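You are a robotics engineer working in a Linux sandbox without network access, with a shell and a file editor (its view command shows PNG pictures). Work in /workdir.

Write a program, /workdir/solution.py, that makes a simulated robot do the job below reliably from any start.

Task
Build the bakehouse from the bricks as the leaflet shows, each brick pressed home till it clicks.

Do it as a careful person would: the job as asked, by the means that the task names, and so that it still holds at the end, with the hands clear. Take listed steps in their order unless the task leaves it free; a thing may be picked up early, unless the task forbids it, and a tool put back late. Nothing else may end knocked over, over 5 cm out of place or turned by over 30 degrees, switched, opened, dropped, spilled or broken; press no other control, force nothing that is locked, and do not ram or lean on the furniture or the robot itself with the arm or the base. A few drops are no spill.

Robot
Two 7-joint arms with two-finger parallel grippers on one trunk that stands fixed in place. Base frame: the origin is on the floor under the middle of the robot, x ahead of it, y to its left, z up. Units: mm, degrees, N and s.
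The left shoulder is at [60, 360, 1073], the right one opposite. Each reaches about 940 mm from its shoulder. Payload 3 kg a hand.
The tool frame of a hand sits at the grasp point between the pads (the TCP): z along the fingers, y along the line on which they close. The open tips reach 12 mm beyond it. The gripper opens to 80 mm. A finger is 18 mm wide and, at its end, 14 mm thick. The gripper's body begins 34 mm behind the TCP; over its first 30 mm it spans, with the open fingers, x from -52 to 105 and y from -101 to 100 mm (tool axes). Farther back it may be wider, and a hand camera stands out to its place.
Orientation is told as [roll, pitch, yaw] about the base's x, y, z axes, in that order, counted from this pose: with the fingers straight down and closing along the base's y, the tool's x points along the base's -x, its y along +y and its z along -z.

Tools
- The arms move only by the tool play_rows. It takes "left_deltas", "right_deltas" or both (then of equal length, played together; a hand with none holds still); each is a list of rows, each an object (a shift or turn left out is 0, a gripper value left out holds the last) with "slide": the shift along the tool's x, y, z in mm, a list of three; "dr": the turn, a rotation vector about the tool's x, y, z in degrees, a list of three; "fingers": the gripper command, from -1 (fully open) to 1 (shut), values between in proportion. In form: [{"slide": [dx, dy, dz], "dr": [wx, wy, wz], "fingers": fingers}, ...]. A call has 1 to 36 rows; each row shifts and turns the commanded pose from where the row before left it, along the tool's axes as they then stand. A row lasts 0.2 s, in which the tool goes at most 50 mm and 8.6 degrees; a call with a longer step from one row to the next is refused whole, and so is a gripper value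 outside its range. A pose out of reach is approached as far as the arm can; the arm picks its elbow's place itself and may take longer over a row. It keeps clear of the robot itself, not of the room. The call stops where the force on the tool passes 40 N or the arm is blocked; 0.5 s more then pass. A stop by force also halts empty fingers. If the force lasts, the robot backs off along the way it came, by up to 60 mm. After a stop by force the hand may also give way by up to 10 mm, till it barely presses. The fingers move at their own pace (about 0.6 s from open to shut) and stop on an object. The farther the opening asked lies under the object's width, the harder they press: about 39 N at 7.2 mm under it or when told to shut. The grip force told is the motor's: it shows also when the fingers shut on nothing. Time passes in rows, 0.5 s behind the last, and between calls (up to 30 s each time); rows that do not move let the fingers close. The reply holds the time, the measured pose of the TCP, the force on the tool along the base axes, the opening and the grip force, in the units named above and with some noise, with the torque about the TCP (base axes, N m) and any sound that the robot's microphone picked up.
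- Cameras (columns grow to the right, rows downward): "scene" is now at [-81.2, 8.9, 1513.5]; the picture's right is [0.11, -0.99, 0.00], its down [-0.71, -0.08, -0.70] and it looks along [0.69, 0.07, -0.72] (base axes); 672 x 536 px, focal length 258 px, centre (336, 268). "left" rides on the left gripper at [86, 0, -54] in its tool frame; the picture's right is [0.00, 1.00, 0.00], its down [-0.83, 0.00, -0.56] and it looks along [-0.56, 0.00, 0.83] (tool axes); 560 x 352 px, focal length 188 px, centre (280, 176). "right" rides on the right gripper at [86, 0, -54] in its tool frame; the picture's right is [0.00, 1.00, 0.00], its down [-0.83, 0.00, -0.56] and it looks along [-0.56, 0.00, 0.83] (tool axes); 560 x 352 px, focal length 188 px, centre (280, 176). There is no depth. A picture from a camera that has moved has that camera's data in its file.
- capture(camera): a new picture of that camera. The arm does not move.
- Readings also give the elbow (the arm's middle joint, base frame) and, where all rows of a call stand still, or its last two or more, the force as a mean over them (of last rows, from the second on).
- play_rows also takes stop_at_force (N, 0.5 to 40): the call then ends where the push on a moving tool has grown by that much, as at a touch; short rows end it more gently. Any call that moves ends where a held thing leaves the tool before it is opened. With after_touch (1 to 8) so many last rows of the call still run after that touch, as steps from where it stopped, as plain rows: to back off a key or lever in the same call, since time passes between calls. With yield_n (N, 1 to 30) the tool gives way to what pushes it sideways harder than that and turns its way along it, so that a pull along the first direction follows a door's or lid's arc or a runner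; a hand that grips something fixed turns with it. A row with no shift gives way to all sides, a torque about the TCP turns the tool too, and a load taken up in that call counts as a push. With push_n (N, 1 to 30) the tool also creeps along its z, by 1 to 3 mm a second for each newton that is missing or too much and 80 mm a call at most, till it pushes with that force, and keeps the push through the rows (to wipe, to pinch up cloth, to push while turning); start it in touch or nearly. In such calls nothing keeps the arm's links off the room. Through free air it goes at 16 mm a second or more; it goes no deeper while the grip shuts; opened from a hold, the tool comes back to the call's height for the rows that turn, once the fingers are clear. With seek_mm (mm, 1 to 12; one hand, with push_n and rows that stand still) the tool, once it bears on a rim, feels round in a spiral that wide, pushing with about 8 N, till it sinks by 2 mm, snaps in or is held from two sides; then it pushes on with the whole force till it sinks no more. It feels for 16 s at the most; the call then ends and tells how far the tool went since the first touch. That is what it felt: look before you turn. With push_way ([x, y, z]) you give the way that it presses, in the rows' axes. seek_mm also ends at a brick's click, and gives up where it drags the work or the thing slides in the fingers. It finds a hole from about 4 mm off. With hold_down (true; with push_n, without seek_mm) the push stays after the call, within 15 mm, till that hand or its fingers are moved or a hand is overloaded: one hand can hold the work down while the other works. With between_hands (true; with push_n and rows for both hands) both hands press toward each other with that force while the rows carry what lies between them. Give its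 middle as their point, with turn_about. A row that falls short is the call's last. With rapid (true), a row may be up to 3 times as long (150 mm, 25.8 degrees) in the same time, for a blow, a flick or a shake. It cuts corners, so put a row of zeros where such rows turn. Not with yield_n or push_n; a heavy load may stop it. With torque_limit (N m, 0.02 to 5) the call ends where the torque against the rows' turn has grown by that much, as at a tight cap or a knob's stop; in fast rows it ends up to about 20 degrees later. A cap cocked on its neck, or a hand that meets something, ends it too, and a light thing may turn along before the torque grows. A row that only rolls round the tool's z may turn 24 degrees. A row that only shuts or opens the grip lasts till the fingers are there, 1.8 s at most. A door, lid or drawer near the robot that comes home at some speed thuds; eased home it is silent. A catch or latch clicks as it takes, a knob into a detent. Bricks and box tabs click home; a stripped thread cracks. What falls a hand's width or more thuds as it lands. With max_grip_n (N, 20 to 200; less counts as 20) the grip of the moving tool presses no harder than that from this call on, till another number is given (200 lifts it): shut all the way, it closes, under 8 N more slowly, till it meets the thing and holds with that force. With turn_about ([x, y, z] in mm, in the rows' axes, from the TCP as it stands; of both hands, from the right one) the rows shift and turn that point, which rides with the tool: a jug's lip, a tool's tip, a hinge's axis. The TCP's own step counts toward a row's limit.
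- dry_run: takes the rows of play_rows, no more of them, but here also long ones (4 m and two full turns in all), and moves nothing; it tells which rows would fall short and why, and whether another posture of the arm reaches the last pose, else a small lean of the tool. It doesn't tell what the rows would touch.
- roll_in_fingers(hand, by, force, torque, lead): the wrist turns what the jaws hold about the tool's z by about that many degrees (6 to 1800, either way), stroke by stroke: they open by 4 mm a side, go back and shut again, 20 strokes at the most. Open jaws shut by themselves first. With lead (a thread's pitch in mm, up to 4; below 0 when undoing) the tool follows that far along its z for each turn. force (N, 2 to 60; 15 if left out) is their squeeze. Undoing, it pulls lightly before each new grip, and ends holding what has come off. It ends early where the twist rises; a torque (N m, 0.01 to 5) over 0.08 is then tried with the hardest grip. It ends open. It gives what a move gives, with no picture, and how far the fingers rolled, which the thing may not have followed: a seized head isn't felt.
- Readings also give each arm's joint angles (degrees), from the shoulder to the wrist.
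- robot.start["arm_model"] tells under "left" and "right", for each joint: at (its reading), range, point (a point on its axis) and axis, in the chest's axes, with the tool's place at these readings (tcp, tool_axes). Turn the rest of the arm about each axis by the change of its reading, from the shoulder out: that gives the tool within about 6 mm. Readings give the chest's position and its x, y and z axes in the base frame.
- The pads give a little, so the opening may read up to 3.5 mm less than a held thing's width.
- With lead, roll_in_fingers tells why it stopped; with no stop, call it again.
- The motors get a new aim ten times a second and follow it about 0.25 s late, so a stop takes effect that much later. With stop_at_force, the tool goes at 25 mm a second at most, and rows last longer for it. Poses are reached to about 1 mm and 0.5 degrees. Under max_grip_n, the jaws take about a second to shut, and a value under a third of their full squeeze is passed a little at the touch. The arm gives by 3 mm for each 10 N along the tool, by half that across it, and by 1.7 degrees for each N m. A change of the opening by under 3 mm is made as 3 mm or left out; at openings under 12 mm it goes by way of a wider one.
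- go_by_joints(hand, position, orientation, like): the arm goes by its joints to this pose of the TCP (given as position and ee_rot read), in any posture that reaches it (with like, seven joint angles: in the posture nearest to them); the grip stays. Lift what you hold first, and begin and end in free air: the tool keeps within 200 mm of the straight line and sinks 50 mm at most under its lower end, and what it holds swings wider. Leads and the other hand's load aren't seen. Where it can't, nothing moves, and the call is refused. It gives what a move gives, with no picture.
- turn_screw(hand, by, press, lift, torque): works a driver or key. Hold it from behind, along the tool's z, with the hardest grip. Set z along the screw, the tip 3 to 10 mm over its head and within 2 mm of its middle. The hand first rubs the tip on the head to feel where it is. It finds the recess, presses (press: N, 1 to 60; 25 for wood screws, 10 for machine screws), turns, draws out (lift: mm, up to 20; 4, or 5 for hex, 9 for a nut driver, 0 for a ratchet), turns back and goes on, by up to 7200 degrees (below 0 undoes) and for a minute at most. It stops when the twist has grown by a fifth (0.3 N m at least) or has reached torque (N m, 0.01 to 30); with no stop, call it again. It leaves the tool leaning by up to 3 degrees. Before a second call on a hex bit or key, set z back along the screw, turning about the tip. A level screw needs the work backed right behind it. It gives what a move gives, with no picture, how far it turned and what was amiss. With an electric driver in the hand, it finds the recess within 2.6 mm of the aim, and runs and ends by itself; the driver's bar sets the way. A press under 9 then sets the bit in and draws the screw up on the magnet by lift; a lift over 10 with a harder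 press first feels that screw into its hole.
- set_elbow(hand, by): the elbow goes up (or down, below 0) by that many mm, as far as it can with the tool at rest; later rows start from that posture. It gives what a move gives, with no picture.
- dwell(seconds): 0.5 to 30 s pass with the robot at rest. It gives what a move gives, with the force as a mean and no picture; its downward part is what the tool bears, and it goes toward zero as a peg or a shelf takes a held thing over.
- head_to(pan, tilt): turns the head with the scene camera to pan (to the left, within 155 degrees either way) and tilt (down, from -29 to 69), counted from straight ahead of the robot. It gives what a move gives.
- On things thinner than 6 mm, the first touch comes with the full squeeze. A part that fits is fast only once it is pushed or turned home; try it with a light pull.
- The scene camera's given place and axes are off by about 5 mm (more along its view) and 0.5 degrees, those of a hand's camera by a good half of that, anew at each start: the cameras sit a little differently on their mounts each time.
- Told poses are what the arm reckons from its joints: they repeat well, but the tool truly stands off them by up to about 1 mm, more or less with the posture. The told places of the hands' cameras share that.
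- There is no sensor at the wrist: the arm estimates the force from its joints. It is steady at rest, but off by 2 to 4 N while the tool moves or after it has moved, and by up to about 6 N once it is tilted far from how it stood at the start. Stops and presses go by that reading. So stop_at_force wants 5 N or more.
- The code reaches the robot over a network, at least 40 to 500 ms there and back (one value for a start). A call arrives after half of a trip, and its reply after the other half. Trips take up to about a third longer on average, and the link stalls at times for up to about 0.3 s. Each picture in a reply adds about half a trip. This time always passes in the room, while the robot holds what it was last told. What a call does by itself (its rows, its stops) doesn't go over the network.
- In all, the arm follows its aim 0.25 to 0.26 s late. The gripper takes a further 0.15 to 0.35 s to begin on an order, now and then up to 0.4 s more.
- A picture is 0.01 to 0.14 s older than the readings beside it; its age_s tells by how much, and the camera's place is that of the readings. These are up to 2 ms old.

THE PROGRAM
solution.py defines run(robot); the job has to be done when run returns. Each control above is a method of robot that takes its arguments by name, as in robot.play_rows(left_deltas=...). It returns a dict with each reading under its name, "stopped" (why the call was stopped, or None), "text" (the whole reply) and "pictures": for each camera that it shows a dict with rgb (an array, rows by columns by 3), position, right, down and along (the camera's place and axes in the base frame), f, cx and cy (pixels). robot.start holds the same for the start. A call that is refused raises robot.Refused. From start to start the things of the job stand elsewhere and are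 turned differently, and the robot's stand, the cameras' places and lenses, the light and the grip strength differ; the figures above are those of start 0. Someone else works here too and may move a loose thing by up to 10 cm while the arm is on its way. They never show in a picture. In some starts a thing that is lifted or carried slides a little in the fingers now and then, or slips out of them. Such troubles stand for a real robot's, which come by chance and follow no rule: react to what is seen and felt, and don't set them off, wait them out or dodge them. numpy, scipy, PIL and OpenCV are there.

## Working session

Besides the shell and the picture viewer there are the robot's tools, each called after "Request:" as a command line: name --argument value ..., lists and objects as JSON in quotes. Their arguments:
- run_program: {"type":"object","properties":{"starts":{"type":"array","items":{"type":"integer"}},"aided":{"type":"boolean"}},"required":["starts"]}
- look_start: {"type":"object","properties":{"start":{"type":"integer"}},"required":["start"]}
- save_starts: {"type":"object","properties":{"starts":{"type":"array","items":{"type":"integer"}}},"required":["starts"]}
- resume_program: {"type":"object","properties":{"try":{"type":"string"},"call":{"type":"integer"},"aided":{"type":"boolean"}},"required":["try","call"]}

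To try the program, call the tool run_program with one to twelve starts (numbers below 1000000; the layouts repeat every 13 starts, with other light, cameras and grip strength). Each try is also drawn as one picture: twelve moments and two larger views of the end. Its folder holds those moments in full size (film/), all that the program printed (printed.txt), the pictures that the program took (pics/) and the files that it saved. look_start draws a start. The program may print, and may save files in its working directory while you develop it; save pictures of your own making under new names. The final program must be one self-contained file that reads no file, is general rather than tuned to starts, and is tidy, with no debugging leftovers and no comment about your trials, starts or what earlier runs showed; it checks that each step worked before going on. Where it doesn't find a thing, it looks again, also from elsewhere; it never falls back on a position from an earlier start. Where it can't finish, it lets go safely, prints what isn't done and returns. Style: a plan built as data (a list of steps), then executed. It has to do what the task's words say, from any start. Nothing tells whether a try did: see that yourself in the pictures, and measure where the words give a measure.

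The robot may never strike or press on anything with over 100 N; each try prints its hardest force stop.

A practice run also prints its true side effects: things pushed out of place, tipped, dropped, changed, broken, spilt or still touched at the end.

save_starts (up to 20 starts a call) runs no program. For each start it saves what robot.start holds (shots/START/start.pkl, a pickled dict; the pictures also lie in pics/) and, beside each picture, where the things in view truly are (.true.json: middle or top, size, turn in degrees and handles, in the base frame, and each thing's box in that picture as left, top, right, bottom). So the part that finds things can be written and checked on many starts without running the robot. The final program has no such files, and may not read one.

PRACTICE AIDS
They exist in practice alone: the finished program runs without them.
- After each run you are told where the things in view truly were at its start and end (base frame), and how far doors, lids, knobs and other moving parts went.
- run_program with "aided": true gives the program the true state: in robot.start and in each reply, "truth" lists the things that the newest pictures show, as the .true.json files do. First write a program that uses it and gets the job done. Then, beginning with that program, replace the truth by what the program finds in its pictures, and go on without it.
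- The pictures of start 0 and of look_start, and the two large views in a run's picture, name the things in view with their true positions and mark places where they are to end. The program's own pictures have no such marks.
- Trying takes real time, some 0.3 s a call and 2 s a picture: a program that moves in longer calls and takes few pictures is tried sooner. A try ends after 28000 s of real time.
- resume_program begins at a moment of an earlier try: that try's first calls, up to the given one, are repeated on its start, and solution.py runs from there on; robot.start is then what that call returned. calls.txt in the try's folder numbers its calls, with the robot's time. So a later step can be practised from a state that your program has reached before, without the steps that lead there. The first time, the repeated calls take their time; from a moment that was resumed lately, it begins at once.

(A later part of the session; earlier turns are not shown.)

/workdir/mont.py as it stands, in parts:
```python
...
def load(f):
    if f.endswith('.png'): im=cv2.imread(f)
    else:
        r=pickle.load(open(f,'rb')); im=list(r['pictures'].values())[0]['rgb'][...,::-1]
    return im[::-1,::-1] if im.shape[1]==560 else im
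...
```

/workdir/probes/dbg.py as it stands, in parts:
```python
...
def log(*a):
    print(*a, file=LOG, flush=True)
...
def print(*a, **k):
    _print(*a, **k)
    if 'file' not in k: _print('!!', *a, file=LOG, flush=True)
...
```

View /workdir/runs/026_start13/film.png

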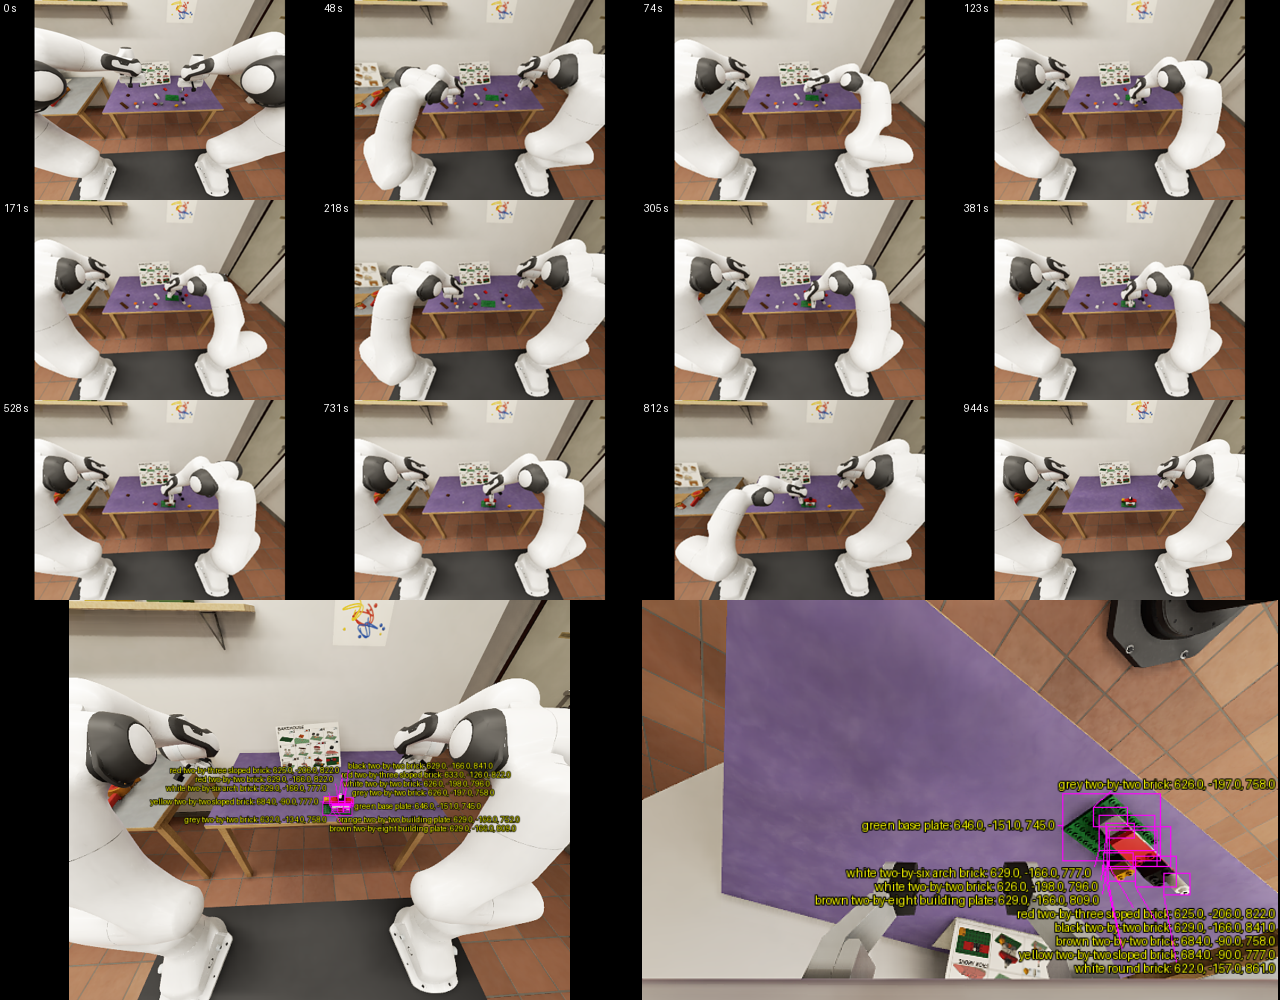

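```bash
cd /workdir && cat > seg.py <<'E'
import sys,re
# usage: seg.py run_start built [maxlines] : log lines of the step with that many parts built
f=open(f'runs/{sys.argv[1]}/log.txt').read().split('\n')
on=False;out=[]
for l in f:
    m=re.match(r'STATE c\d+ built (\d+)',l)
    if m: on=int(m.group(1))==int(sys.argv[2])
    if on:
        l=re.sub(r" J \[.*?\]","",l); l=re.sub(r" t [\d.]+ cpu \d+","",l); l=re.sub(r'\s+',' ',l)
        out.append(l[:210])
pat=sys.argv[3] if len(sys.argv)>3 else '.'
print('\n'.join(l for l in out if re.search(pat,l)))
E
python seg.py 026_start28 8; echo; python seg.py 026_start13 9 | head -40
```

```text
STATE c275 built 8 next red slope
 look v061 c277 right at [ 596.5 -413.8 814.7] -1
 examine x -> red slope [ 604.23 -415.46 738.38 0. 0. 0.51] 0.3 | red two-by-three sloped br [603.0, -415.0, 752.0] 1.0
PERFORM Carry right red slope [ 604.23 -415.46 0.51] tilt 0 step
 play c279 r 10 {'stop_at_force': 7} at [ 600.5 -415.5 755.8] off [-0.27 -0.01 -0.65 -0.1 -0.3 -0.09] F [-0.7, 0.6, 0.3] w 41.0 
 play c280 r 1 {'max_grip_n': 200} at [ 600.4 -415.5 755.9] off [-0.17 -0.01 -0.75 -0.1 -0.3 -0.09] F [-0.6, 0.5, 0.4] w 31.0 
 look v062 c282 right at [ 599.9 -415.5 790.3] 1
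 load [-0.53 0.39 -0. 0. -0. 0.17] 0.56
 look v063 c284 right at [685.4 -40.7 860.1] 90
 measure green base plate [670.83 -96.07 739.72 0.46 -0.05 -89.95] 0.65
 load [-0.06 0.48 -0. -0. -0. 0.29] 0.53
 seat: part off [ 3.33 0.9 33.82 -0.2 -0.4 0.03]
 play c286 r 9 {'stop_at_force': 7} at [686.5 -42.7 833.5] off [ 0.28 -0.15 0.3 0.1 0.1 0.07] F [-0.2, 1.5, 0.1] w 31.0 
 look v064 c287 right at [686.5 -42.7 833.5] 90
 measure green base plate [670.21 -95.81 738.93 0.24 -0.39 -89.97] 0.46
 load [-0.55 0.41 -0. 0. 0. -0.02] 0.73
 seat: part off [ 0.63 -0.71 7.19 -0.1 0.1 -0.35]
 settled [-0.25 0.17 -0.4 -0. 0.1 -0.15]
 bear c293 r 9 at [686. -43.4 829. ] off [-1.25 -2.52 -9.54 0.44 -0.14 0.04] F [-0.6, 0.2, 16.3] w 31.0 
 bear c294 r 5 at [686. -43.3 826.5] off [ -2.26 -4.04 -12.24 0.64 -0.14 0.04] F [3.2, 1.5, 20.3] w 31.0 
 bear c295 r 3 at [686.1 -43.3 826.4] off [ -2.3 -4.15 -14.63 0.54 -0.04 0.04] F [-0.6, 0.4, 24.5] w 31.0 
 bear c296 r 9 at [685.6 -43. 826.6] off [-0.45 -0.2 0.59 -0.06 -0.04 0.04] F [-0.6, -0.3, 1.2] w 31.0 
 PUSHED gap 0.3 clicked False red slope tool off home [-0.35 0.23 -0.3 0. -0.3 0.15]
 play c297 r 1 {'max_grip_n': 20} at [685.7 -42.9 826.7] off [-0.55 -0.3 0.49 -0.06 0.36 0.04] F [0.4, 0.3, 0.3] w 31.3 
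 play c298 r 1 {'max_grip_n': 20} at [685.7 -42.8 826.7] off [-0.65 -0.3 0.49 -0.06 0.36 0.04] F [0.4, 0.3, 0.1] w 41.0 
 PRESS right [-42.7 16. 106.3]
 look v065 c301 right at [686.2 -53.2 901.1] 90
 measure green base plate [669.81 -95.94 739.74 0.21 -0.1 -89.91] 0.7
 play c303 r 6 {'stop_at_force': 7} at [685.5 -53.7 850.8] off [ 0.49 0.24 0.65 -0. 0. -0.41] F [1.0, 0.0, 0.6] w 0.7 
 bear c304 r 8 at [684.8 -53.6 846.2] off [-0.66 -0.91 -7.22 0.3 -0.1 -0.41] F [-1.3, 0.0, 14.1] w 0.7 
 bear c305 r 6 at [684.8 -53.6 846.1] off [ -1.51 -2.39 -14.74 0.6 -0.1 -0.41] F [-0.2, -0.1, 25.3] w 0.7 
 bear c306 r 3 at [684.7 -53.6 846.1] off [ -1.52 -2.28 -14.84 0.7 -0.2 -0.4 ] F [0.0, 1.4, 26.6] w 0.7 
 bear c307 r 9 at [685. -53.6 846.2] off [ 0.38 0.74 0.55 0.1 -0. -0.41] F [-0.1, 0.4, 3.6] w 0.7 
 PUSHED gap 0.25 clicked False bare
 PRESS right [-42.7 16. 106.3]
 look v066 c310 right at [684.9 -53.4 900.2] 90
 measure green base plate [669.69 -96.29 740.4 0.38 -0.19 -90.01] 0.78
 play c312 r 6 {'stop_at_force': 7} at [685.8 -53.9 851.8] off [ 0.3 -0.1 -0.35 -0. 0. -0.01] F [-0.1, 0.2, -0.7] w 0.7 
 bear c313 r 8 at [685.8 -53.8 846.3] off [-0.84 -1.94 -8.32 0.3 0.1 0.39] F [1.6, 0.9, 12.3] w 0.7 
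 bear c314 r 6 at [685.8 -53.8 846.1] off [ -1.71 -3.44 -15.66 0.5 0. 0.49] F [-0.5, 0.1, 25.8] w 0.7 
 bear c315 r 3 at [685.8 -53.8 846.1] off [ -1.7 -3.43 -15.86 0.5 0. 0.49] F [-0.5, 0.2, 25.7] w 0.7 ['heard: click']
 bear c316 r 9 at [686. -53.8 846.3] off [ 0.2 -0.3 -0.55 -0.1 0.3 0.49] F [-0.9, -0.9, 2.3] w 0.7 
 PUSHED gap 0.35 clicked True bare

STATE c301 built 9 next red slope
 look v065 c303 right at [ 837.5 -146.2 809.4] 34
 examine x -> red slope [ 848.59 -137.65 740.06 -0. -0. -145.51] 0.4 | red two-by-three sloped br [848.0, -138.0, 752.0] -146.0
PERFORM Carry right red slope [ 848.59 -137.65 -145.51] tilt 15 [ 780. -180. -175.51]
 play c305 r 9 {'stop_at_force': 7} at [ 851.9 -135.4 757.5] off [-0.08 -0.02 -0.29 -0. 0. -0.01] F [-1.5, -0.2, 1.4] w 41.2 
 play c306 r 1 {'max_grip_n': 200} at [ 851.9 -135.4 757.6] off [-0.1 -0.02 -0.38 -0. 0. -0.01] F [-1.5, -0.1, 1.5] w 31.0 
 look v066 c308 right at [ 851.5 -135.3 790.3] 34
 load [-1.53 0.16 -0.09 0. -0. 0.06] 0.64
 look v067 c310 right at [ 782.9 -179.1 788.4] 4
 play c311 r 10 {'stop_at_force': 7} at [ 782.1 -179.9 757.5] off [ 0.02 -0.22 -1.36 -0.07 0. -0.27] F [0.0, -0.9, 3.7] w 31.0 
 play c312 r 1 {'max_grip_n': 20} at [ 782.4 -179.8 757.5] off [-0.28 -0.14 -1.28 -0.05 -0.1 -0.17] F [-2.0, -0.8, 4.3] w 31.1 
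 play c313 r 1 {'max_grip_n': 20} at [ 781.2 -179.7 755.3] off [ 1.44 0.05 0.54 -0.05 0. -0.17] F [-1.1, -0.8, 0.9] w 41.2 
STATE c314 built 9 next red slope
 look v068 c316 right at [ 783.3 -179.6 810.4] -175
 examine x -> red slope [ 782.65 -180.34 740.94 -0. -0. -177.18] 0.83 | red two-by-three sloped br [778.0, -180.0, 752.0] -176.0
PERFORM Carry right red slope [ 782.65 -180.34 -177.18] tilt 0 step
 play c318 r 10 {'stop_at_force': 7} at [ 786.3 -180.5 754.4] off [-0.37 0.34 0.9 0.2 -0. -0.18] F [-0.7, 2.3, 1.0] w 41.2 
 play c319 r 1 {'max_grip_n': 200} at [ 786.4 -180.4 754.8] off [-0.26 0.25 0.5 -0.3 -0. 0.32] F [-0.4, 0.6, 1.9] w 31.1 
 look v069 c321 right at [ 786.6 -180.8 789.5] -177
 load [ 6.37 -0.1 -0. 0. -0. 0.4 ] 0.52
 look v070 c323 right at [ 630.8 -130.2 857.3] 85
 measure green base plate [ 646.83 -147.89 739.79 -0.22 -0. 84.49] 0.62
 load [ 7.12 -0.11 -0. 0. 0. 0.63] 0.58
 seat: part off [ 2.37 1.62 32.04 0.1 0.3 0.84]
 play c325 r 8 {'stop_at_force': 7} at [ 632.5 -132.1 844.3] off [ 0.77 -0.46 -11.6 -0.2 -0.2 0.16] F [-0.4, 0.7, -0.8] w 31.1 stopped in row 5 (right hand): the force on the tool changed by as muc 
!! Trying again, since the red slope met something on its way down.
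 look v071 c328 right at [ 625.8 -133.3 915.2] -158 TILTED [('red two-by-three slope', [621.0, -135.0, 908.0], 35)]
 look v072 c330 right at [ 789.6 -183.5 786.3] 153
 play c331 r 10 {'stop_at_force': 7} at [ 789.9 -185.3 755.1] off [ 0.37 -0.04 -1.8 -0.1 0. 0.1 ] F [1.4, 1.1, 4.3] w 31.1 
 play c332 r 1 {'max_grip_n': 20} at [ 790.2 -185.5 755. ] off [ 0.73 -0. -1.7 -0.2 -0.1 0.1 ] F [2.0, 0.0, 4.5] w 31.3 
 play c333 r 1 {'max_grip_n': 20} at [ 790. -185.6 754.9] off [ 0.6 0.18 -1.6 -0.2 -0.1 0.1 ] F [1.8, -0.1, 0.8] w 41.2 
 play c335 r 1 {'max_grip_n': 20} at [ 789.7 -185.2 797.8] off [ 0.15 -0.03 0.5 -0.2 -0.1 0.1 ] F [0.3, 1.2, 0.2] w 41.2 
 play c336 r 1 {'max_grip_n': 200} at [ 789.7 -185.3 797.8] off [ 0.19 0.05 0.5 -0.2 -0.1 0.1 ] F [0.3, 1.2, 0.2] w 49.3 
 look v073 c339 right at [ 750.7 -194.7 914.4] -167
MAP 739.8 [('brown brick', [805.0, 328.0], 0.83, 1), ('black brick', [705.0, -337.0], 0.8, 1), ('white round brick', [670.0, 130.0], 0.87, 1), ('yellow slope', [600.0, -376.0], 0.84, 1), ('red slope', [780.0, -
STATE c339 built 9 next red slope
 look v074 c341 right at [ 783.4 -181.9 810.7] 153
 examine x -> red slope [ 781.59 -181.65 739.42 0. 0. 152.92] 0.56 | red two-by-three sloped br [782.0, -181.0, 752.0] 153.0
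PERFORM Carry right red slope [ 781.59 -181.65 152.92] tilt 0 step
 play c343 r 10 {'stop_at_force': 7} at [ 785.1 -184. 755.5] off [ 0.19 0.5 -0.2 0.2 0.1 0.02] F [0.2, 2.2, 0.4] w 40.0 
```

```bash
cd /workdir && cat > t30.py <<'E'
import re,glob,collections
res=collections.defaultdict(list)
for d in sorted(glob.glob('runs/02[2-9]_*/log.txt')+glob.glob('runs/03*_*/log.txt')):
    kind=None;bears=[];clicked=False
    for l in open(d):
        m=re.match(r'PERFORM Carry \w+ ([a-z ]+) \[',l)
        if m: kind=m.group(1); clicked=False
        m=re.search(r'bear c(\d+) .* at \[(.*?)\] off .* F \[(.*?)\] w ([\d.]+)(.*)',l)
        if m: bears.append((float(m.group(2).split()[2]),float(m.group(3).split(',')[2]),'click' in m.group(5)))
        m=re.search(r'PUSHED gap (-?[\d.]+) clicked (\w+) (\w+)',l)
        if m:
            gap=float(m.group(1)); z=bears[-1][0]
            if not clicked and abs(gap)<1.3:
                s=' '.join(f"{b[0]-z+gap:.1f}@{b[1]:.0f}{'c' if b[2] else ''}" for b in bears[:-1])
                res[kind].append(('B ' if m.group(3)=='bare' else '')+s)
            clicked|=m.group(2)=='True'
            bears=[]
for k,v in res.items():
    n=collections.Counter(len(s.replace('B ','').split()) if s.endswith('c') else 'none' for s in v)
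    print(k,dict(n))
    print('    ',' | '.join(s for s in v if not s.endswith('c') or len(s.replace('B ','').split())>2))
E
python t30.py
```

```text
orange plate {1: 25, 'none': 3, 2: 1}
     0.6@16 0.5@27 0.5@27 | 1.2@15 1.2@25 1.2@25 | 1.2@17 1.2@28 1.2@28
grey brick {1: 45, 2: 2, 'none': 3}
     0.1@12 -0.0@25 -0.0@25 | 0.3@10 0.2@24 0.2@24 | 4.0@20
white arch {1: 16, 2: 7}
     
white brick {2: 3, 3: 1, 1: 39}
     4.2@20 4.1@25 -1.3@18c
long brown plate {2: 14, 'none': 8, 3: 5}
     B 2.7@19 0.0@22 0.0@28 | 3.0@16 0.2@18 -0.1@24c | 2.8@17 0.4@20 0.3@24 | 3.0@18 0.5@21 0.1@24c | 2.8@17 0.4@21 0.4@24 | 3.0@18 0.2@19 0.1@23 | B 0.7@13 0.6@22 0.5@24 | 2.8@17 0.2@20 0.0@23 | 2.8@17 0.2@21 -0.3@27c | 2.9@17 0.0@20 -0.2@24 | 2.9@19 0.1@23 -0.3@27c | 2.6@20 0.2@22 -0.2@26c | 3.1@18 0.3@21 0.1@26
red slope {2: 23, 3: 4, 1: 9, 'none': 6}
     2.6@17 0.4@21 0.4@24c | 0.0@16 -0.1@28 -0.1@28 | 2.4@18 -0.2@23 -0.3@27c | 0.0@11 0.0@24 0.0@25 | 0.8@15 0.6@26 0.6@26 | 0.6@13 0.4@24 0.4@24 | 2.9@17 0.4@21 0.3@26c | 2.7@16 0.2@20 0.1@24 | B 0.2@14 0.1@25 0.1@27 | B 0.3@12 0.2@26 0.2@26c
red brick {1: 22, 'none': 1}
     -0.5@12 -0.6@25 -0.6@25
black brick {1: 17, 2: 1}
     
brown brick {1: 15, 2: 6}
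     
white round brick {1: 14, 2: 2, 'none': 1}
     3.5@18 1.0@18 0.6@25
yellow slope {2: 3, 1: 17}
     
```

```bash
cd /workdir && python seg.py 026_start25 4 'PERFORM|load|PUSHED|!!|measure|seat' | cut -c1-150 | head -50; echo; python seg.py 026_start25 5 'PERFORM|load|PUSHED|!!|measure|seat'| cut -c1-150 | head -30
```

```text
PERFORM Carry right white brick [ 738.14 -218.32 11.08] tilt 0 step
 load [ 0.24 0.36 -0. -0. 0. -0.12] 0.41
 measure green base plate [707.25 18.69 739.84 0.09 -0.09 -56.31] 0.46
 load [ 0.19 0.3 -0. -0. 0. -0.19] 0.42
 seat: part off [-0.99 0.84 31.6 0.2 0.2 -0.39]
 measure green base plate [706.94 18.79 739.67 0.14 0.01 -56.26] 0.45
 load [ 0.27 0.28 -0. -0. 0. -0.19] 0.44
 seat: part off [-0.42 -0.18 8.2 -0.1 -0.2 0.07]
 PUSHED gap 4.0 clicked False white brick tool off home [-0.32 -0.56 -4. -0.1 -0.2 -0.07]
 PUSHED gap 4.1 clicked False white brick tool off home [ 0.93 -0.45 -4.1 0.1 0. -0.17]
 PUSHED gap 3.8 clicked False white brick tool off home [-0.99 -0.29 -3.8 -0.1 0. -0.17]
 PUSHED gap 4.0 clicked False white brick tool off home [ 0.4 0.52 -4. 0. 0. 0.03]
 PUSHED gap 3.7 clicked False white brick tool off home [-0.12 -1.75 -3.7 -0.1 0. 0.03]
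 PUSHED gap 3.8 clicked False white brick tool off home [ 2.29 -0.49 -3.8 0.1 -0.1 -0.17]
 PUSHED gap 3.6 clicked False white brick tool off home [-2.2 -0.62 -3.6 0.3 -0.1 0.03]
 PUSHED gap 3.9 clicked False white brick tool off home [ 2.54 -0.33 -3.9 -0. 0.2 -0.07]
 PUSHED gap 3.6 clicked False white brick tool off home [-2.51 -0.35 -3.6 0. 0.2 0.13]
 measure green base plate [706.2 20.35 739.84 0.12 -0.11 -56.32] 0.49
 load [ 0.59 0.31 -0. 0. 0. -0.09] 0.43
 seat: part off [-1.01 0.84 31.9 -0.3 -0.3 0.03]
 measure green base plate [705.99 20.41 739.67 0.12 0. -56.24] 0.44
 load [ 0.35 0.3 -0. -0. 0. -0.17] 0.44
 seat: part off [-0.36 -0.4 7.1 -0. 0.1 -0.13]
 PUSHED gap -0.4 clicked True white brick tool off home [ 0.13 -0.65 0.4 -0.1 -0.2 0.03]

PERFORM Carry left white brick [694.76 290.42 -1.89] tilt 0 step
 load [-0.98 -0.14 -0. 0. -0. 0.45] 0.48
 measure green base plate [709.17 22.69 739.02 0.16 0.19 -57.11] 0.43
 load [-0.93 -0.2 -0. -0. 0. 0.18] 0.39
 seat: part off [ 1.51 -4.36 32.1 0.1 -0.2 0.29]
 measure green base plate [709.13 22.51 738.91 0.11 0.07 -57.06] 0.4
 load [-1.04 -0.2 -0. 0. -0. 0.12] 0.5
 seat: part off [ 1.32 0.45 7.1 -0.3 0.1 -0.32]
 PUSHED gap 3.8 clicked False white brick tool off home [ 0.03 -0.34 -3.8 -0.1 -0.4 0.22]
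 PUSHED gap 3.7 clicked False white brick tool off home [ 0.92 -0.24 -3.7 0.4 0.3 0.22]
 PUSHED gap 3.8 clicked False white brick tool off home [-1.27 0.02 -3.79 -0. 0. -0.08]
 PUSHED gap 4.0 clicked False white brick tool off home [-0.22 0.22 -4. 0.1 0.1 0.02]
 PUSHED gap 4.8 clicked False white brick tool off home [ 0.02 -0.7 -4.8 0. 0.1 0.02]
 PUSHED gap 3.9 clicked False white brick tool off home [-1.69 0.11 -3.89 0.1 0.1 -0.08]
 PUSHED gap 3.9 clicked False white brick tool off home [-3.22 -0.29 -3.88 0.2 -0.1 0.02]
 measure green base plate [708.51 23.18 739.07 0.31 0.08 -57.09] 0.43
 load [-0.72 -0.08 -0. 0. -0. 0.27] 0.46
 seat: part off [ 3.52 0.24 32.8 -0.2 -0.1 0.16]
 measure green base plate [708.29 22.98 738.9 0.21 0.06 -57.11] 0.37
 load [-1.08 -0.15 -0. -0. -0. -0.08] 0.52
 seat: part off [ 1.03 -0.35 7.61 0. 0.4 -0.17]
 PUSHED gap 3.3 clicked False white brick tool off home [-0.31 -0.03 -3.3 0.2 -0.1 -0.03]
 measure green base plate [708.89 22.4 739.91 0.38 -0.06 -56.99] 0.56
 PUSHED gap 0.05 clicked True bare
```

```bash
cd /workdir && cat > t31.py <<'E'
import re,glob,collections,sys
for d in sorted(glob.glob(f'runs/{sys.argv[1]}_*/log.txt')):
    b=0;out=collections.defaultdict(list)
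    for l in open(d):
        m=re.match(r'STATE c\d+ built (\d+)',l)
        if m: b=int(m.group(1))
        for h in re.findall(r"heard: ([^'\n]*)",l): out[b].append(h.strip())
    print(d[5:16],' '.join(f"{k}:{'+'.join(v)}" for k,v in out.items() if v!=['click']), 'missing',[i for i in range(14) if i not in out])
E
python t31.py 026; python t31.py 024; python seg.py 026_start13 11 'PERFORM|PUSHED|!!|heard|PRESS|TILT' | cut -c1-200; python seg.py 026_start14 12 'PERFORM|PUSHED|!!|heard|PRESS|TILT' | cut -c1-200;  python seg.py 026_start30 10 'PERFORM|PUSHED|!!|heard|PRESS|TILT|bear|load' | cut -c1-200
```

```text
026_start13 11:click+pop+click missing []
026_start14 12:click+pop+click missing []
026_start18  missing []
026_start19  missing []
026_start21  missing []
026_start22  missing []
026_start23  missing []
026_start24  missing []
026_start25  missing []
026_start28  missing []
026_start30 10:pop, click, click missing []
026_start33  missing []
024_start0/ 9:pop, pop, pop+click, click, click missing [10, 11, 12, 13]
024_start1/  missing []
024_start10  missing [10, 11, 12, 13]
024_start11  missing [2, 3, 4, 5, 6, 7, 8, 9, 10, 11, 12, 13]
024_start12  missing []
024_start2/ 7:thud+click 9:thud+click 12:click, pop, pop+click missing []
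024_start3/  missing []
024_start4/ 6:thud+click missing []
024_start5/  missing [1, 2, 3, 4, 5, 6, 7, 8, 9, 10, 11, 12, 13]
024_start6/  missing []
024_start7/  missing []
024_start8/  missing []
PERFORM Carry left brown brick [804.81 327.5 -28.28] tilt 15 step
 PUSHED gap 3.91 clicked False brown brick tool off home [-1.19 -0.01 -3.73 0.11 0.1 0.05]
 PUSHED gap 4.01 clicked False brown brick tool off home [ 0.02 0.88 -4.15 -0.04 -0.1 -0.14]
 bear c438 l 8 at [684.2 -86.8 766.2] off [-1.82 2.49 -6.52 -0.33 -0.27 0.5 ] F [0.3, 0.1, 9.8] w 31.0 ['heard: click']
 PUSHED gap -0.19 clicked True brown brick tool off home [-0.74 -0.15 0.39 0.29 0. -0.04]
 play c440 l 1 {'max_grip_n': 20} at [683.7 -87.2 766.4] off [ 0.56 -0.1 0.9 -0.05 0.13 0.4 ] F [1.0, 0.1, 0.1] w 31.1 ['heard: pop']
 PRESS left [-16. 16. 125.5]
 PUSHED gap 0.4 clicked False bare
 PRESS left [ 64. -32. 42.3]
 bear c456 l 8 at [683.6 -90. 782.4] off [ 1.84 1.12 -7.99 0.1 0.2 -0.17] F [-2.8, 0.4, 14.0] w 0.0 ['heard: click']
 PUSHED gap 0.9 clicked True bare
PERFORM Carry left white round brick [579.65 153.55 2.42] tilt 0 step
 PUSHED gap 3.6 clicked False white round brick tool off home [-0.26 -0.14 -3.6 -0.1 0.3 0.09]
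 bear c468 l 6 at [751.2 4.7 867.3] off [ -2.64 3.17 -17.18 -0.3 -1. -0.18] F [-3.6, 0.9, 25.5] w 14.8 ['heard: click']
 bear c469 l 9 at [751.1 4.6 867.5] off [-0.27 0.48 -0.5 0.3 -0.2 -0.18] F [-1.3, -1.1, 1.4] w 14.8 ['heard: pop']
 PUSHED gap -0.4 clicked True white round brick tool off home [ 0.77 -0.05 0.4 0.2 -0.2 -0.21]
 PRESS left [ 64. -32. 42.3]
 look v097 c474 left at [718.2 -79.5 839.3] 16 TILTED [('white round brick', [751.0, 4.0, 861.0], 2)]
 PUSHED gap -0.3 clicked False bare
 PRESS left [ -8. 24. 144.7]
 look v098 c483 left at [749.3 4. 940.3] -74 TILTED [('white round brick', [751.0, 4.0, 861.0], 2)]
 bear c486 l 8 at [750.4 5.5 884.5] off [-1.59 1.5 -7.56 -0.4 -0.5 0.07] F [-0.3, 0.1, 11.5] w 0.4 ['heard: click']
 PUSHED gap -0.1 clicked True bare
PERFORM Carry right black brick [ 748.47 -406.78 -18.81] tilt 0 step
 load [ 0.64 -0.05 -0. -0. -0. 0.22] 0.42
 load [ 0.89 -0.06 -0. 0. 0. 0.03] 0.59
 load [ 0.74 -0.08 -0. -0. 0. 0.17] 0.68
 bear c406 r 9 at [ 654.1 -179.8 852.1] off [ -0.47 -2.05 -10.99 0.44 -0.48 -0. ] F [-2.4, -1.3, 20.8] w 31.0 
 bear c407 r 4 at [ 653.9 -179.9 850.6] off [ -0.74 -3.43 -12.76 0.74 -0.48 -0. ] F [1.1, -0.6, 21.9] w 31.4 
 bear c408 r 3 at [ 652.6 -179.9 846. ] off [-0.69 -2.12 -9.66 0.04 -0.18 -0.01] F [-0.9, -1.1, 4.3] w 31.4 stopped in row 3 (right hand): the force on the tool passed its limit 
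 PUSHED gap -2.1 clicked False black brick tool off home [-0.11 1.03 2.1 0.1 -0.2 -0.15]
 PRESS right [-16. 16. 125.5]
 bear c416 r 8 at [ 646.7 -178.6 865. ] off [-1.68 0.51 -6.78 -0.2 -0.2 0.16] F [-2.1, 0.0, 14.3] w 0.0 ['heard: pop, click, click']
 bear c417 r 5 at [ 646.7 -178.6 865.1] off [ 0.25 0.13 -0.05 -0.1 0.1 0.16] F [-3.3, 0.2, 3.8] w 0.0 
 PUSHED gap 0.05 clicked True bare
 PRESS right [-16. 16. 125.5]
 bear c423 r 8 at [ 646.2 -179.1 865.3] off [-1.21 0.35 -6.88 -0.2 -0.2 0.1 ] F [1.1, 0.5, 11.2] w 0.0 
 bear c424 r 5 at [ 646.1 -179.1 865.2] off [ -2.67 0.64 -13.8 -0.3 -0.4 0.1 ] F [-1.4, -0.3, 25.5] w 0.0 
 bear c425 r 3 at [ 646.2 -179.1 865.2] off [ -2.76 0.64 -13.9 -0.3 -0.4 0.1 ] F [-1.4, -0.3, 25.6] w 0.0 
 bear c426 r 8 at [ 646.2 -179.2 866.3] off [ 0.72 -0.13 -0.85 -0. 0.1 0.11] F [-0.9, 0.0, -0.4] w 0.0 
 PUSHED gap 1.25 clicked False bare
```

```bash
cd /workdir && python seg.py 026_start23 8 'PERFORM|PUSHED|!!|heard|PRESS|TILT|load|examine|seat|stopped|look' | cut -c1-200; echo;  python seg.py 026_start23 12 'PERFORM|PUSHED|!!|heard|PRESS|TILT|load|examine|seat|stopped|measure|MAP' | cut -c1-170
```

```text
 look v070 c317 left at [615.8 176.1 811.8] -68
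 examine x -> red slope [618.26 172.62 738.89 0. 0. -67.72] 0.63 | red two-by-three sloped br [616.0, 180.0, 752.0] 112.0
PERFORM Carry left red slope [618.26 172.62 -67.72] tilt 0 step
 look v071 c322 left at [617.2 176.5 789.6] -68
 load [ 3.13 -0.07 -4.98 0.04 0.7 0.04] 0.69
 look v072 c324 left at [638.2 59.7 861.7] 155
 load [ 1.4 -0.01 -5.52 -0.01 2.06 0.07] 0.8
 seat: part off [-0.1 0.38 30.73 0.09 1.56 0.33]
 play c326 l 8 {'stop_at_force': 7} at [638.1 60.3 849.7] off [ 0.32 -0.2 -11.41 0.11 0.06 -0.03] F [-0.5, 0.4, 2.7] w 31.0 stopped in row 5 (left hand): the force on the tool changed by as much 
!! Trying again, since the red slope met something on its way down.
 look v073 c329 left at [602. 79.1 914.2] 153 TILTED [('red two-by-three slope', [607.0, 76.0, 914.0], 35)]
 look v074 c331 left at [614.8 185.3 789.8] -98 TILTED [('red two-by-three slope', [615.0, 189.0, 786.0], 2)]
 look v075 c340 left at [642.6 178.5 914.9] 163
 look v076 c342 left at [615.1 184.7 810.3] -98
 examine x -> red slope [616.65 191.97 739.17 0. 0. 82.73] 0.36 | red two-by-three sloped br [617.0, 192.0, 752.0] 83.0
PERFORM Carry left red slope [616.65 191.97 82.73] tilt 0 step
 look v077 c347 left at [615.6 187.1 790. ] -97
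 load [0.18 0.16 0. 0. 0. 0.8 ] 0.49
 look v078 c349 left at [634.5 59.6 856.8] -26
 load [0.35 0.24 0. 0. 0. 0.64] 0.42
 seat: part off [ 2.29 2.04 31.23 -0.2 -0.3 -0.4 ]
 look v079 c352 left at [636.5 60.7 833.5] -25
 load [0.51 0.22 0. 0. 0. 0.83] 0.41
 seat: part off [1.1 0.48 7.87 0.1 0.4 0.39]
 bear c355 l 9 at [637.4 60.8 825.5] off [-1.84 0.23 -7.62 0.14 -0.54 0.01] F [-0.8, 1.8, 16.6] w 31.4 ['heard: click']
 PUSHED gap -0.1 clicked True red slope tool off home [ 0.26 0.13 0.1 0.2 -0.2 0.01]

 examine x -> white round brick [619.61 -69.92 740.31 0. 0. -0.55] 0.33 | white round brick [620.0, -70.0, 752.0] -102.0
PERFORM Carry right white round brick [619.61 -69.92 -0.55] tilt 0 step
 load [-0.33 -0.2 0. -0. 0. 0. ] 0.63
 measure green base plate [679.87 24.1 738.68 -0.37 0.14 -24.4 ] 0.56
 load [-0.53 -0.25 0. 0. 0. 0. ] 0.68
 seat: part off [-1.21 1.81 30.4 -0.2 0.1 0.3 ]
 measure green base plate [679.81 23.99 739.14 -0.41 0.17 -24.34] 0.54
 load [-0.09 -0.07 0. 0. 0. 0. ] 0.63
 seat: part off [ 0.9 0.83 7.5 0.2 0.3 -0.26]
 PUSHED gap 4.3 clicked False white round brick tool off home [ 0.15 -0.17 -4.3 0.2 0.1 0.16]
 PUSHED gap 4.1 clicked False white round brick tool off home [ 1.12 0.27 -4.09 0. 0. -0.14]
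 PUSHED gap 4.1 clicked False white round brick tool off home [-0.84 -0.17 -4.1 -0.2 0.2 0.06]
 PUSHED gap 4.2 clicked False white round brick tool off home [ 0.24 1. -4.2 -0.1 -0.1 0.26]
 PUSHED gap 4.2 clicked False white round brick tool off home [-0.11 -0.5 -4.2 0.1 -0. -0.24]
 PUSHED gap 4.2 clicked False white round brick tool off home [ 2.32 0.27 -4.18 -0.4 -0.1 -0.14]
 PUSHED gap 4.3 clicked False white round brick tool off home [-2.43 0.44 -4.32 0. 0. -0.04]
 PUSHED gap 4.2 clicked False white round brick tool off home [ 3.58 -0.84 -4.17 -0. -0.1 0.26]
 PUSHED gap 4.1 clicked False white round brick tool off home [-3.09 0.19 -4.12 0.1 -0. -0.24]
 measure green base plate [680.23 24.15 738.69 -0.43 0.06 -24.41] 0.55
 load [-0.39 -0.12 -0. 0. 0. -0. ] 0.68
 seat: part off [-0.75 -0.09 32.7 -0.1 -0. 0.31]
 measure green base plate [680.01 23.99 739.02 -0.47 0.06 -24.41] 0.53
 load [-0.06 -0.05 0. -0. 0. 0. ] 0.61
 seat: part off [-0.09 0.52 7.6 0.2 0.1 0.01]
 PUSHED gap 4.2 clicked False white round brick tool off home [ 0.11 -0.22 -4.2 0.1 -0.2 -0.01]
 PUSHED gap 4.0 clicked False white round brick tool off home [ 1.02 -0.63 -3.99 -0.2 0.1 -0.21]
 PUSHED gap 4.1 clicked False white round brick tool off home [-0.83 -0.34 -4.1 0.1 0.1 0.19]
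 PUSHED gap 4.2 clicked False white round brick tool off home [-0.1 0.54 -4.2 -0. 0.2 0.19]
 PUSHED gap 4.2 clicked False white round brick tool off home [ 0.05 -1.07 -4.2 0.3 0.1 0.19]
 PUSHED gap 4.2 clicked False white round brick tool off home [ 2.02 0.12 -4.18 -0.1 -0. 0.19]
 PUSHED gap 4.1 clicked False white round brick tool off home [-1.42 0.04 -4.11 0. 0. -0.11]
 PUSHED gap 4.3 clicked False white round brick tool off home [ 3.46 -0.09 -4.27 0.1 0.2 -0.11]
 PUSHED gap 4.2 clicked False white round brick tool off home [-2.8 -0.1 -4.22 -0.1 0. -0.01]
!! Trying again, since the white round brick doesn't go onto its studs.
 look v098 c610 right at [651.1 30.3 915.4] -147 TILTED [('white round brick', [653.0, 32.0, 910.0], 36)]
 look v099 c612 right at [615. -74.5 788.8] 30 TILTED [('white round brick', [615.0, -75.0, 782.0], 2)]
MAP 739.65 [('yellow slope', [852.0, -265.0], 0.91, 1), ('white round brick', [615.0, -75.0], 0.92, 1)]
 examine x -> white round brick [616.47 -74.22 739.28 0. 0. -1.58] 0.32 | white round brick [616.0, -75.0, 752.0] -133.0
PERFORM Carry right white round brick [616.47 -74.22 -1.58] tilt 0 step
 load [-0.89 -0.11 0. 0. 0. -0. ] 0.67
 measure green base plate [679.6 23.64 738.66 -0.63 0.26 -24.24] 0.56
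 load [-1.15 -0.1 0. 0. 0. 0. ] 0.64
 seat: part off [-1.79 0.65 32.4 -0.2 -0.1 -0.16]
 measure green base plate [679.41 23.99 739.06 -0.4 0.21 -24.28] 0.51
 load [-0.94 -0.09 0. -0. 0. 0. ] 0.56
 seat: part off [ 0.57 0.35 7.6 -0.2 -0. 0.28]
 PUSHED gap 2.9 clicked False white round brick tool off home [-0.53 0.29 -2.9 -0.1 -0.2 -0.08]
 PRESS right [ -8. 24. 144.7]
 measure green base plate [678.54 23.56 740.18 0.19 0.51 -24.23] 0.56
 PUSHED gap -8.05 clicked False bare
 PRESS right [ -8. 24. 144.7]
 measure green base plate [678.69 23.95 740.41 0.31 0.58 -24.18] 0.56
 PUSHED gap -7.65 clicked False bare
!! Trying again, since the white round brick didn't stay on its studs.
MAP 739.65 [('yellow slope', [852.0, -265.0], 0.9, 1), ('white round brick', [641.0, -221.0], 0.68, 1)]
 examine x -> white round brick [ 640.34 -220.4 738.85 0. 0. 1.93] 0.3 | white round brick [639.0, -221.0, 752.0] -126.0
PERFORM Carry right white round brick [ 640.34 -220.4 1.93] tilt 0 step
 load [-1.43 -0.1 0. -0. 0. -0. ] 0.65
 measure green base plate [679.4 23.7 738.47 -0.73 0.3 -24.2 ] 0.6
 load [ 3.14 -0.05 -3.02 0. -0. -0. ] 0.57
 seat: part off [ 2.44 1.5 28.67 0.2 0.1 0. ]
 measure green base plate [679.5 23.91 739.12 -0.38 0.2 -24.3 ] 0.52
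 load [-1.35 -0.04 -0. 0. 0. -0. ] 0.54
 seat: part off [-3.52 -0.29 10.8 -0.3 -0.1 0.1 ]
 measure green base plate [679.57 23.88 739.21 -0.45 0.2 -24.31] 0.53
 load [-1.5 -0.02 -0. 0. 0. 0. ] 0.57
 seat: part off [0.21 0.12 7.3 0.2 0.1 0.11]
 PUSHED gap 3.6 clicked False white round brick tool off home [-0.93 0.25 -3.6 -0.1 -0. -0.01]
 PUSHED gap 3.0 clicked False white round brick tool off home [ 1.42 -0.15 -3. 0.1 -0.1 -0.11]
 PRESS right [ -8. 24. 144.7]
 look v112 c695 right at [682.4 49.4 939.5] 156 TILTED [('white round brick', [683.0, 49.0, 864.0], 4)]
 measure green base plate [678.63 23.54 739.42 0.28 0.46 -24.33] 0.72
 bear c698 r 8 at [680.8 48.4 884.9] off [ 0.85 -1.04 -7.61 0.2 0.3 0.07] F [-2.1, -0.8, 16.1] w 0.0 ['heard: click']
 PUSHED gap 0.75 clicked True bare
```

```bash
cd /workdir && cat t27.py t18.py dev.py | head -120
```

```text
from seatdata import *
ims=[]
for a in sys.argv[1:]:
    s,n=a.split(':'); v,d=ld(f'runs/024_start{s}',int(n)); kind=KN[d['load'][0]]; at=v.tool@d['load'][2]
    for parts in ([],[(kind,at)]):
        im=overlay(v,parts,6); c=v.project(carry(at,(0,0,10))).astype(int); c=(v.size-c)*6
        im=im[max(c[1]-250,0):c[1]+250,c[0]-200:c[0]+200].copy(); cv2.putText(im,a,(5,15),0,.5,(0,255,255),1); ims.append(im)
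tile(ims,4)
from dev import *
def lv(s,n,run=24):
    d=pickle.load(open(f'/workdir/runs/{run:03d}_start{s}/v{n:03d}.pkl','rb'))
    return View(d['pic'],d['mount'],d['width']),d
if __name__=='__main__':
    ims=[]
    for a in sys.argv[1:]:
        s,n=map(int,a.split(':')[-2:]); v,d=lv(s,n,int(a.split(':')[0]) if a.count(':')==2 else 24)
        im=np.ascontiguousarray(v.rgb[::-1,::-1,::-1].astype(np.uint8)); cv2.putText(im,a,(5,15),0,.5,(0,255,255),1); ims.append(im)
    tile(ims,3 if len(ims)>4 else 2)
import glob,pickle,json,time,sys
exec(''.join(open(f).read() for f in sorted(glob.glob('/workdir/src/[a-y]_*.py'))))
np.set_printoptions(precision=2,suppress=True,linewidth=170)
TN={'green base plate':BASE,'orange two-by-two building plate':ORANGE,'grey two-by-two brick':GREY,'white two-by-six arch brick':ARCH,'white two-by-two brick':WHITE,'brown two-by-eight building plate':BEAM,'red two-by-two brick':RED,'red two-by-three sloped brick':ROOF,'black two-by-two brick':BLACK,'brown two-by-two brick':BROWN,'white round brick':ROUND,'yellow two-by-two sloped brick':YELLOW}
def truth(s):
    d={}
    for c in ['scene','left','right']:
        for t in json.load(open(f'/workdir/shots/{s}/pics/000_{c}.true.json'))['things']: d[(t['name'],tuple(t['centre']))]=t
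    return [t for t in d.values() if t['name'] in TN]
FC=np.array([(0,0,0),(150,80,120),(0,180,0),(200,200,200),(0,0,255),(0,160,255)],np.uint8)
def overlay(view,parts=(),sc=1,fam=False,col=(0,255,255)):
    im=FC[view.family] if fam else view.rgb[...,::-1].astype(np.uint8).copy()
    im=cv2.resize(im,None,fx=sc,fy=sc,interpolation=cv2.INTER_NEAREST if fam else cv2.INTER_CUBIC)
    for c in cv2.findContours(view.hand.astype(np.uint8),cv2.RETR_LIST,cv2.CHAIN_APPROX_SIMPLE)[0]: cv2.polylines(im,[((c+.5)*sc).astype(np.int32)],True,(255,200,0),1)
    for kind,at in parts:
        eye=carry(inv(at),view.eye)
        for P,n,sh in kind.faces:
            if sh in (6,7,8,9,11): continue
            for p in P[(eye-P[:,0])@n>0]: cv2.polylines(im,[np.round((view.project(carry(at,p))*sc-.5)*16).astype(np.int32)],True,col,1,cv2.LINE_AA,4)
    return np.ascontiguousarray(im[::-1,::-1])
def tile(ims,cols,name='/workdir/pics/a.png'):
    h=max(i.shape[0] for i in ims);w=max(i.shape[1] for i in ims)
    ims=[np.pad(i,((0,h-i.shape[0]),(0,w-i.shape[1]),(0,0))) for i in ims]
    while len(ims)%cols: ims.append(ims[0]*0)
    cv2.imwrite(name,np.vstack([np.hstack(ims[i:i+cols]) for i in range(0,len(ims),cols)]))
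def loadv(run,n):
    d=pickle.load(open(glob.glob(f'/workdir/runs/{run:03d}_*/v{n:03d}.pkl')[0],'rb'))
    return View(d['pic'],d['mount'],d['width']),d
def crop(view,im,at,kind,sc,m=15):
    px=view.project(carry(at,kind.box));lo=np.clip(px.min(0)-m,0,None).astype(int);hi=np.minimum(px.max(0)+m,view.size).astype(int)
    return np.ascontiguousarray(im[::-1,::-1][lo[1]*sc:hi[1]*sc,lo[0]*sc:hi[0]*sc][::-1,::-1])
```

```bash
cd /workdir && export OMP_NUM_THREADS=1 OPENBLAS_NUM_THREADS=1 && python seg.py 026_start23 12 'look|PERF' | cut -c1-100; cat seatdata.py | head -40; python - <<'E'
import pickle
for n in (93,94,95,96,97,103,104,109,110,111):
    d=pickle.load(open(f'/workdir/runs/026_start23/v{n:03d}.pkl','rb'))
    print(n,d['tool'][:3,3].round(1),[(t['name'][:11],t['centre'],t.get('tilt')) for t in d['truth'] if 'round' in t['name'] or 'black' in t['name']])
E
```

```text
 look v092 c425 right at [621. -69.9 812.6] 62
PERFORM Carry right white round brick [619.61 -69.92 -0.55] tilt 0 step
 look v093 c430 right at [619.5 -70.1 792.6] 59
 look v094 c432 right at [681. 50.2 897.2] 66
 look v095 c435 right at [682.9 50.9 874.3] 65
 look v096 c514 right at [683.1 49.2 899.5] 66
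 look v097 c517 right at [682.8 50.1 874.4] 66
 look v098 c610 right at [651.1 30.3 915.4] -147 TILTED [('white round brick', [653.0, 32.0, 910.0],
 look v099 c612 right at [615. -74.5 788.8] 30 TILTED [('white round brick', [615.0, -75.0, 782.0], 
 look v100 c621 right at [603.4 -82.2 914.6] -153
 look v101 c623 right at [615.4 -75.6 813.5] 59
PERFORM Carry right white round brick [616.47 -74.22 -1.58] tilt 0 step
 look v102 c628 right at [615.6 -74.8 793.2] 59
 look v103 c630 right at [681.6 49. 900.4] 66
 look v104 c633 right at [683. 50.5 875.6] 66
 look v105 c647 right at [681.7 49.9 939.1] -24
 look v106 c654 right at [681.4 49.1 939.2] -24
 look v107 c661 right at [ 640. -221.2 814.5] 28
PERFORM Carry right white round brick [ 640.34 -220.4 1.93] tilt 0 step
 look v108 c666 right at [ 640.5 -220.3 793.3] 32
 look v109 c668 right at [681.4 50. 899.3] 66
 look v110 c671 right at [682.3 47.5 878.4] 66
 look v111 c674 right at [683.8 51.2 874.9] 66
 look v112 c695 right at [682.4 49.4 939.5] 156 TILTED [('white round brick', [683.0, 49.0, 864.0], 
from dev import *
import re
KN={k.name:k for k in KINDS}
def tparts(d): return [(TN[t['name']],t) for t in d['truth'] if t['name'] in TN and 'centre' in t]
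def true_house(d):
    ps=tparts(d); b=[t for k,t in ps if k is BASE]
    if not b: return None
    b=b[0]; yaw=min((b['yaw'],b['yaw']+180),key=lambda y:abs(wrap(y-yaw_of(d['base']))))
    at=flat(*b['centre'][:2],740,yaw); A=[np.zeros(2)];B=[np.array(b['centre'][:2])]
    for st in PLAN[:d['built']]:
        p=(at@st.at)[:3,3]+(0,0,(st.kind.height+4.2)/2)
        c=[t for k,t in ps if k is st.kind and norm(np.array(t['centre'])-p)<3]
        if c: A.append(st.at[:2,3]);B.append(np.array(c[0]['centre'][:2]))
    A=np.c_[np.array(A),np.zeros(len(A))];B=np.array(B)
    r=least_squares(lambda v:np.r_[(carry(flat(v[0],v[1],0,v[2]),A)[:,:2]-B).ravel(),v[2]-yaw],[*b['centre'][:2],yaw])
    return flat(r.x[0],r.x[1],740,r.x[2])
def cases(runs):
    for f in sorted(sum((glob.glob(f'runs/{r:03d}_*/log.txt') for r in runs),[])):
        last=None;looks=[];fresh=False
        for l in open(f):
            m=re.match(r'  look v(\d+)',l)
            if m: looks.append(int(m[1]));fresh=True
            if l.startswith('PERFORM'): first=len(looks)
            if l.startswith('  settled') and fresh:
                fresh=False
                yield f[:-8],looks[first-1],looks[first],looks[-2],looks[-1]
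def ld(folder,n):
    d=pickle.load(open(f'{folder}/v{n:03d}.pkl','rb')); return View(d['pic'],d['mount'],d['width']),d
def true_part(d):
    kind=KN[d['load'][0]]; p=(d['tool']@d['load'][1])[:3,3]+(0,0,(kind.height+4.2)/2)
    c=[t for k,t in tparts(d) if k is kind and norm(np.array(t['centre'])-p)<9]
    return c[0] if c else None
93 [619.5 -70.1 792.6] [('black two-b', [672.0, 45.0, 841.0], 0), ('white round', [619.0, -70.0, 787.0], 0)]
94 [681.   50.2 897.2] [('black two-b', [672.0, 45.0, 841.0], 0), ('white round', [681.0, 50.0, 891.0], 0)]
95 [682.9  50.9 874.3] [('black two-b', [672.0, 45.0, 841.0], 0), ('white round', [683.0, 51.0, 868.0], 1)]
96 [683.1  49.2 899.5] [('black two-b', [672.0, 45.0, 841.0], 0), ('white round', [683.0, 50.0, 893.0], 1)]
97 [682.8  50.1 874.4] [('black two-b', [672.0, 45.0, 841.0], 0), ('white round', [683.0, 50.0, 868.0], 1)]
103 [681.6  49.  900.4] [('black two-b', [671.0, 44.0, 841.0], 0), ('white round', [681.0, 49.0, 893.0], 0)]
104 [683.   50.5 875.6] [('black two-b', [671.0, 44.0, 841.0], 0), ('white round', [683.0, 50.0, 868.0], 0)]
109 [681.4  50.  899.3] [('black two-b', [672.0, 44.0, 841.0], 0), ('white round', [681.0, 49.0, 892.0], 0)]
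110 [682.3  47.5 878.4] [('black two-b', [672.0, 44.0, 841.0], 0), ('white round', [682.0, 47.0, 871.0], 0)]
111 [683.8  51.2 874.9] [('black two-b', [672.0, 44.0, 841.0], 0), ('white round', [683.0, 50.0, 868.0], 0)]
```

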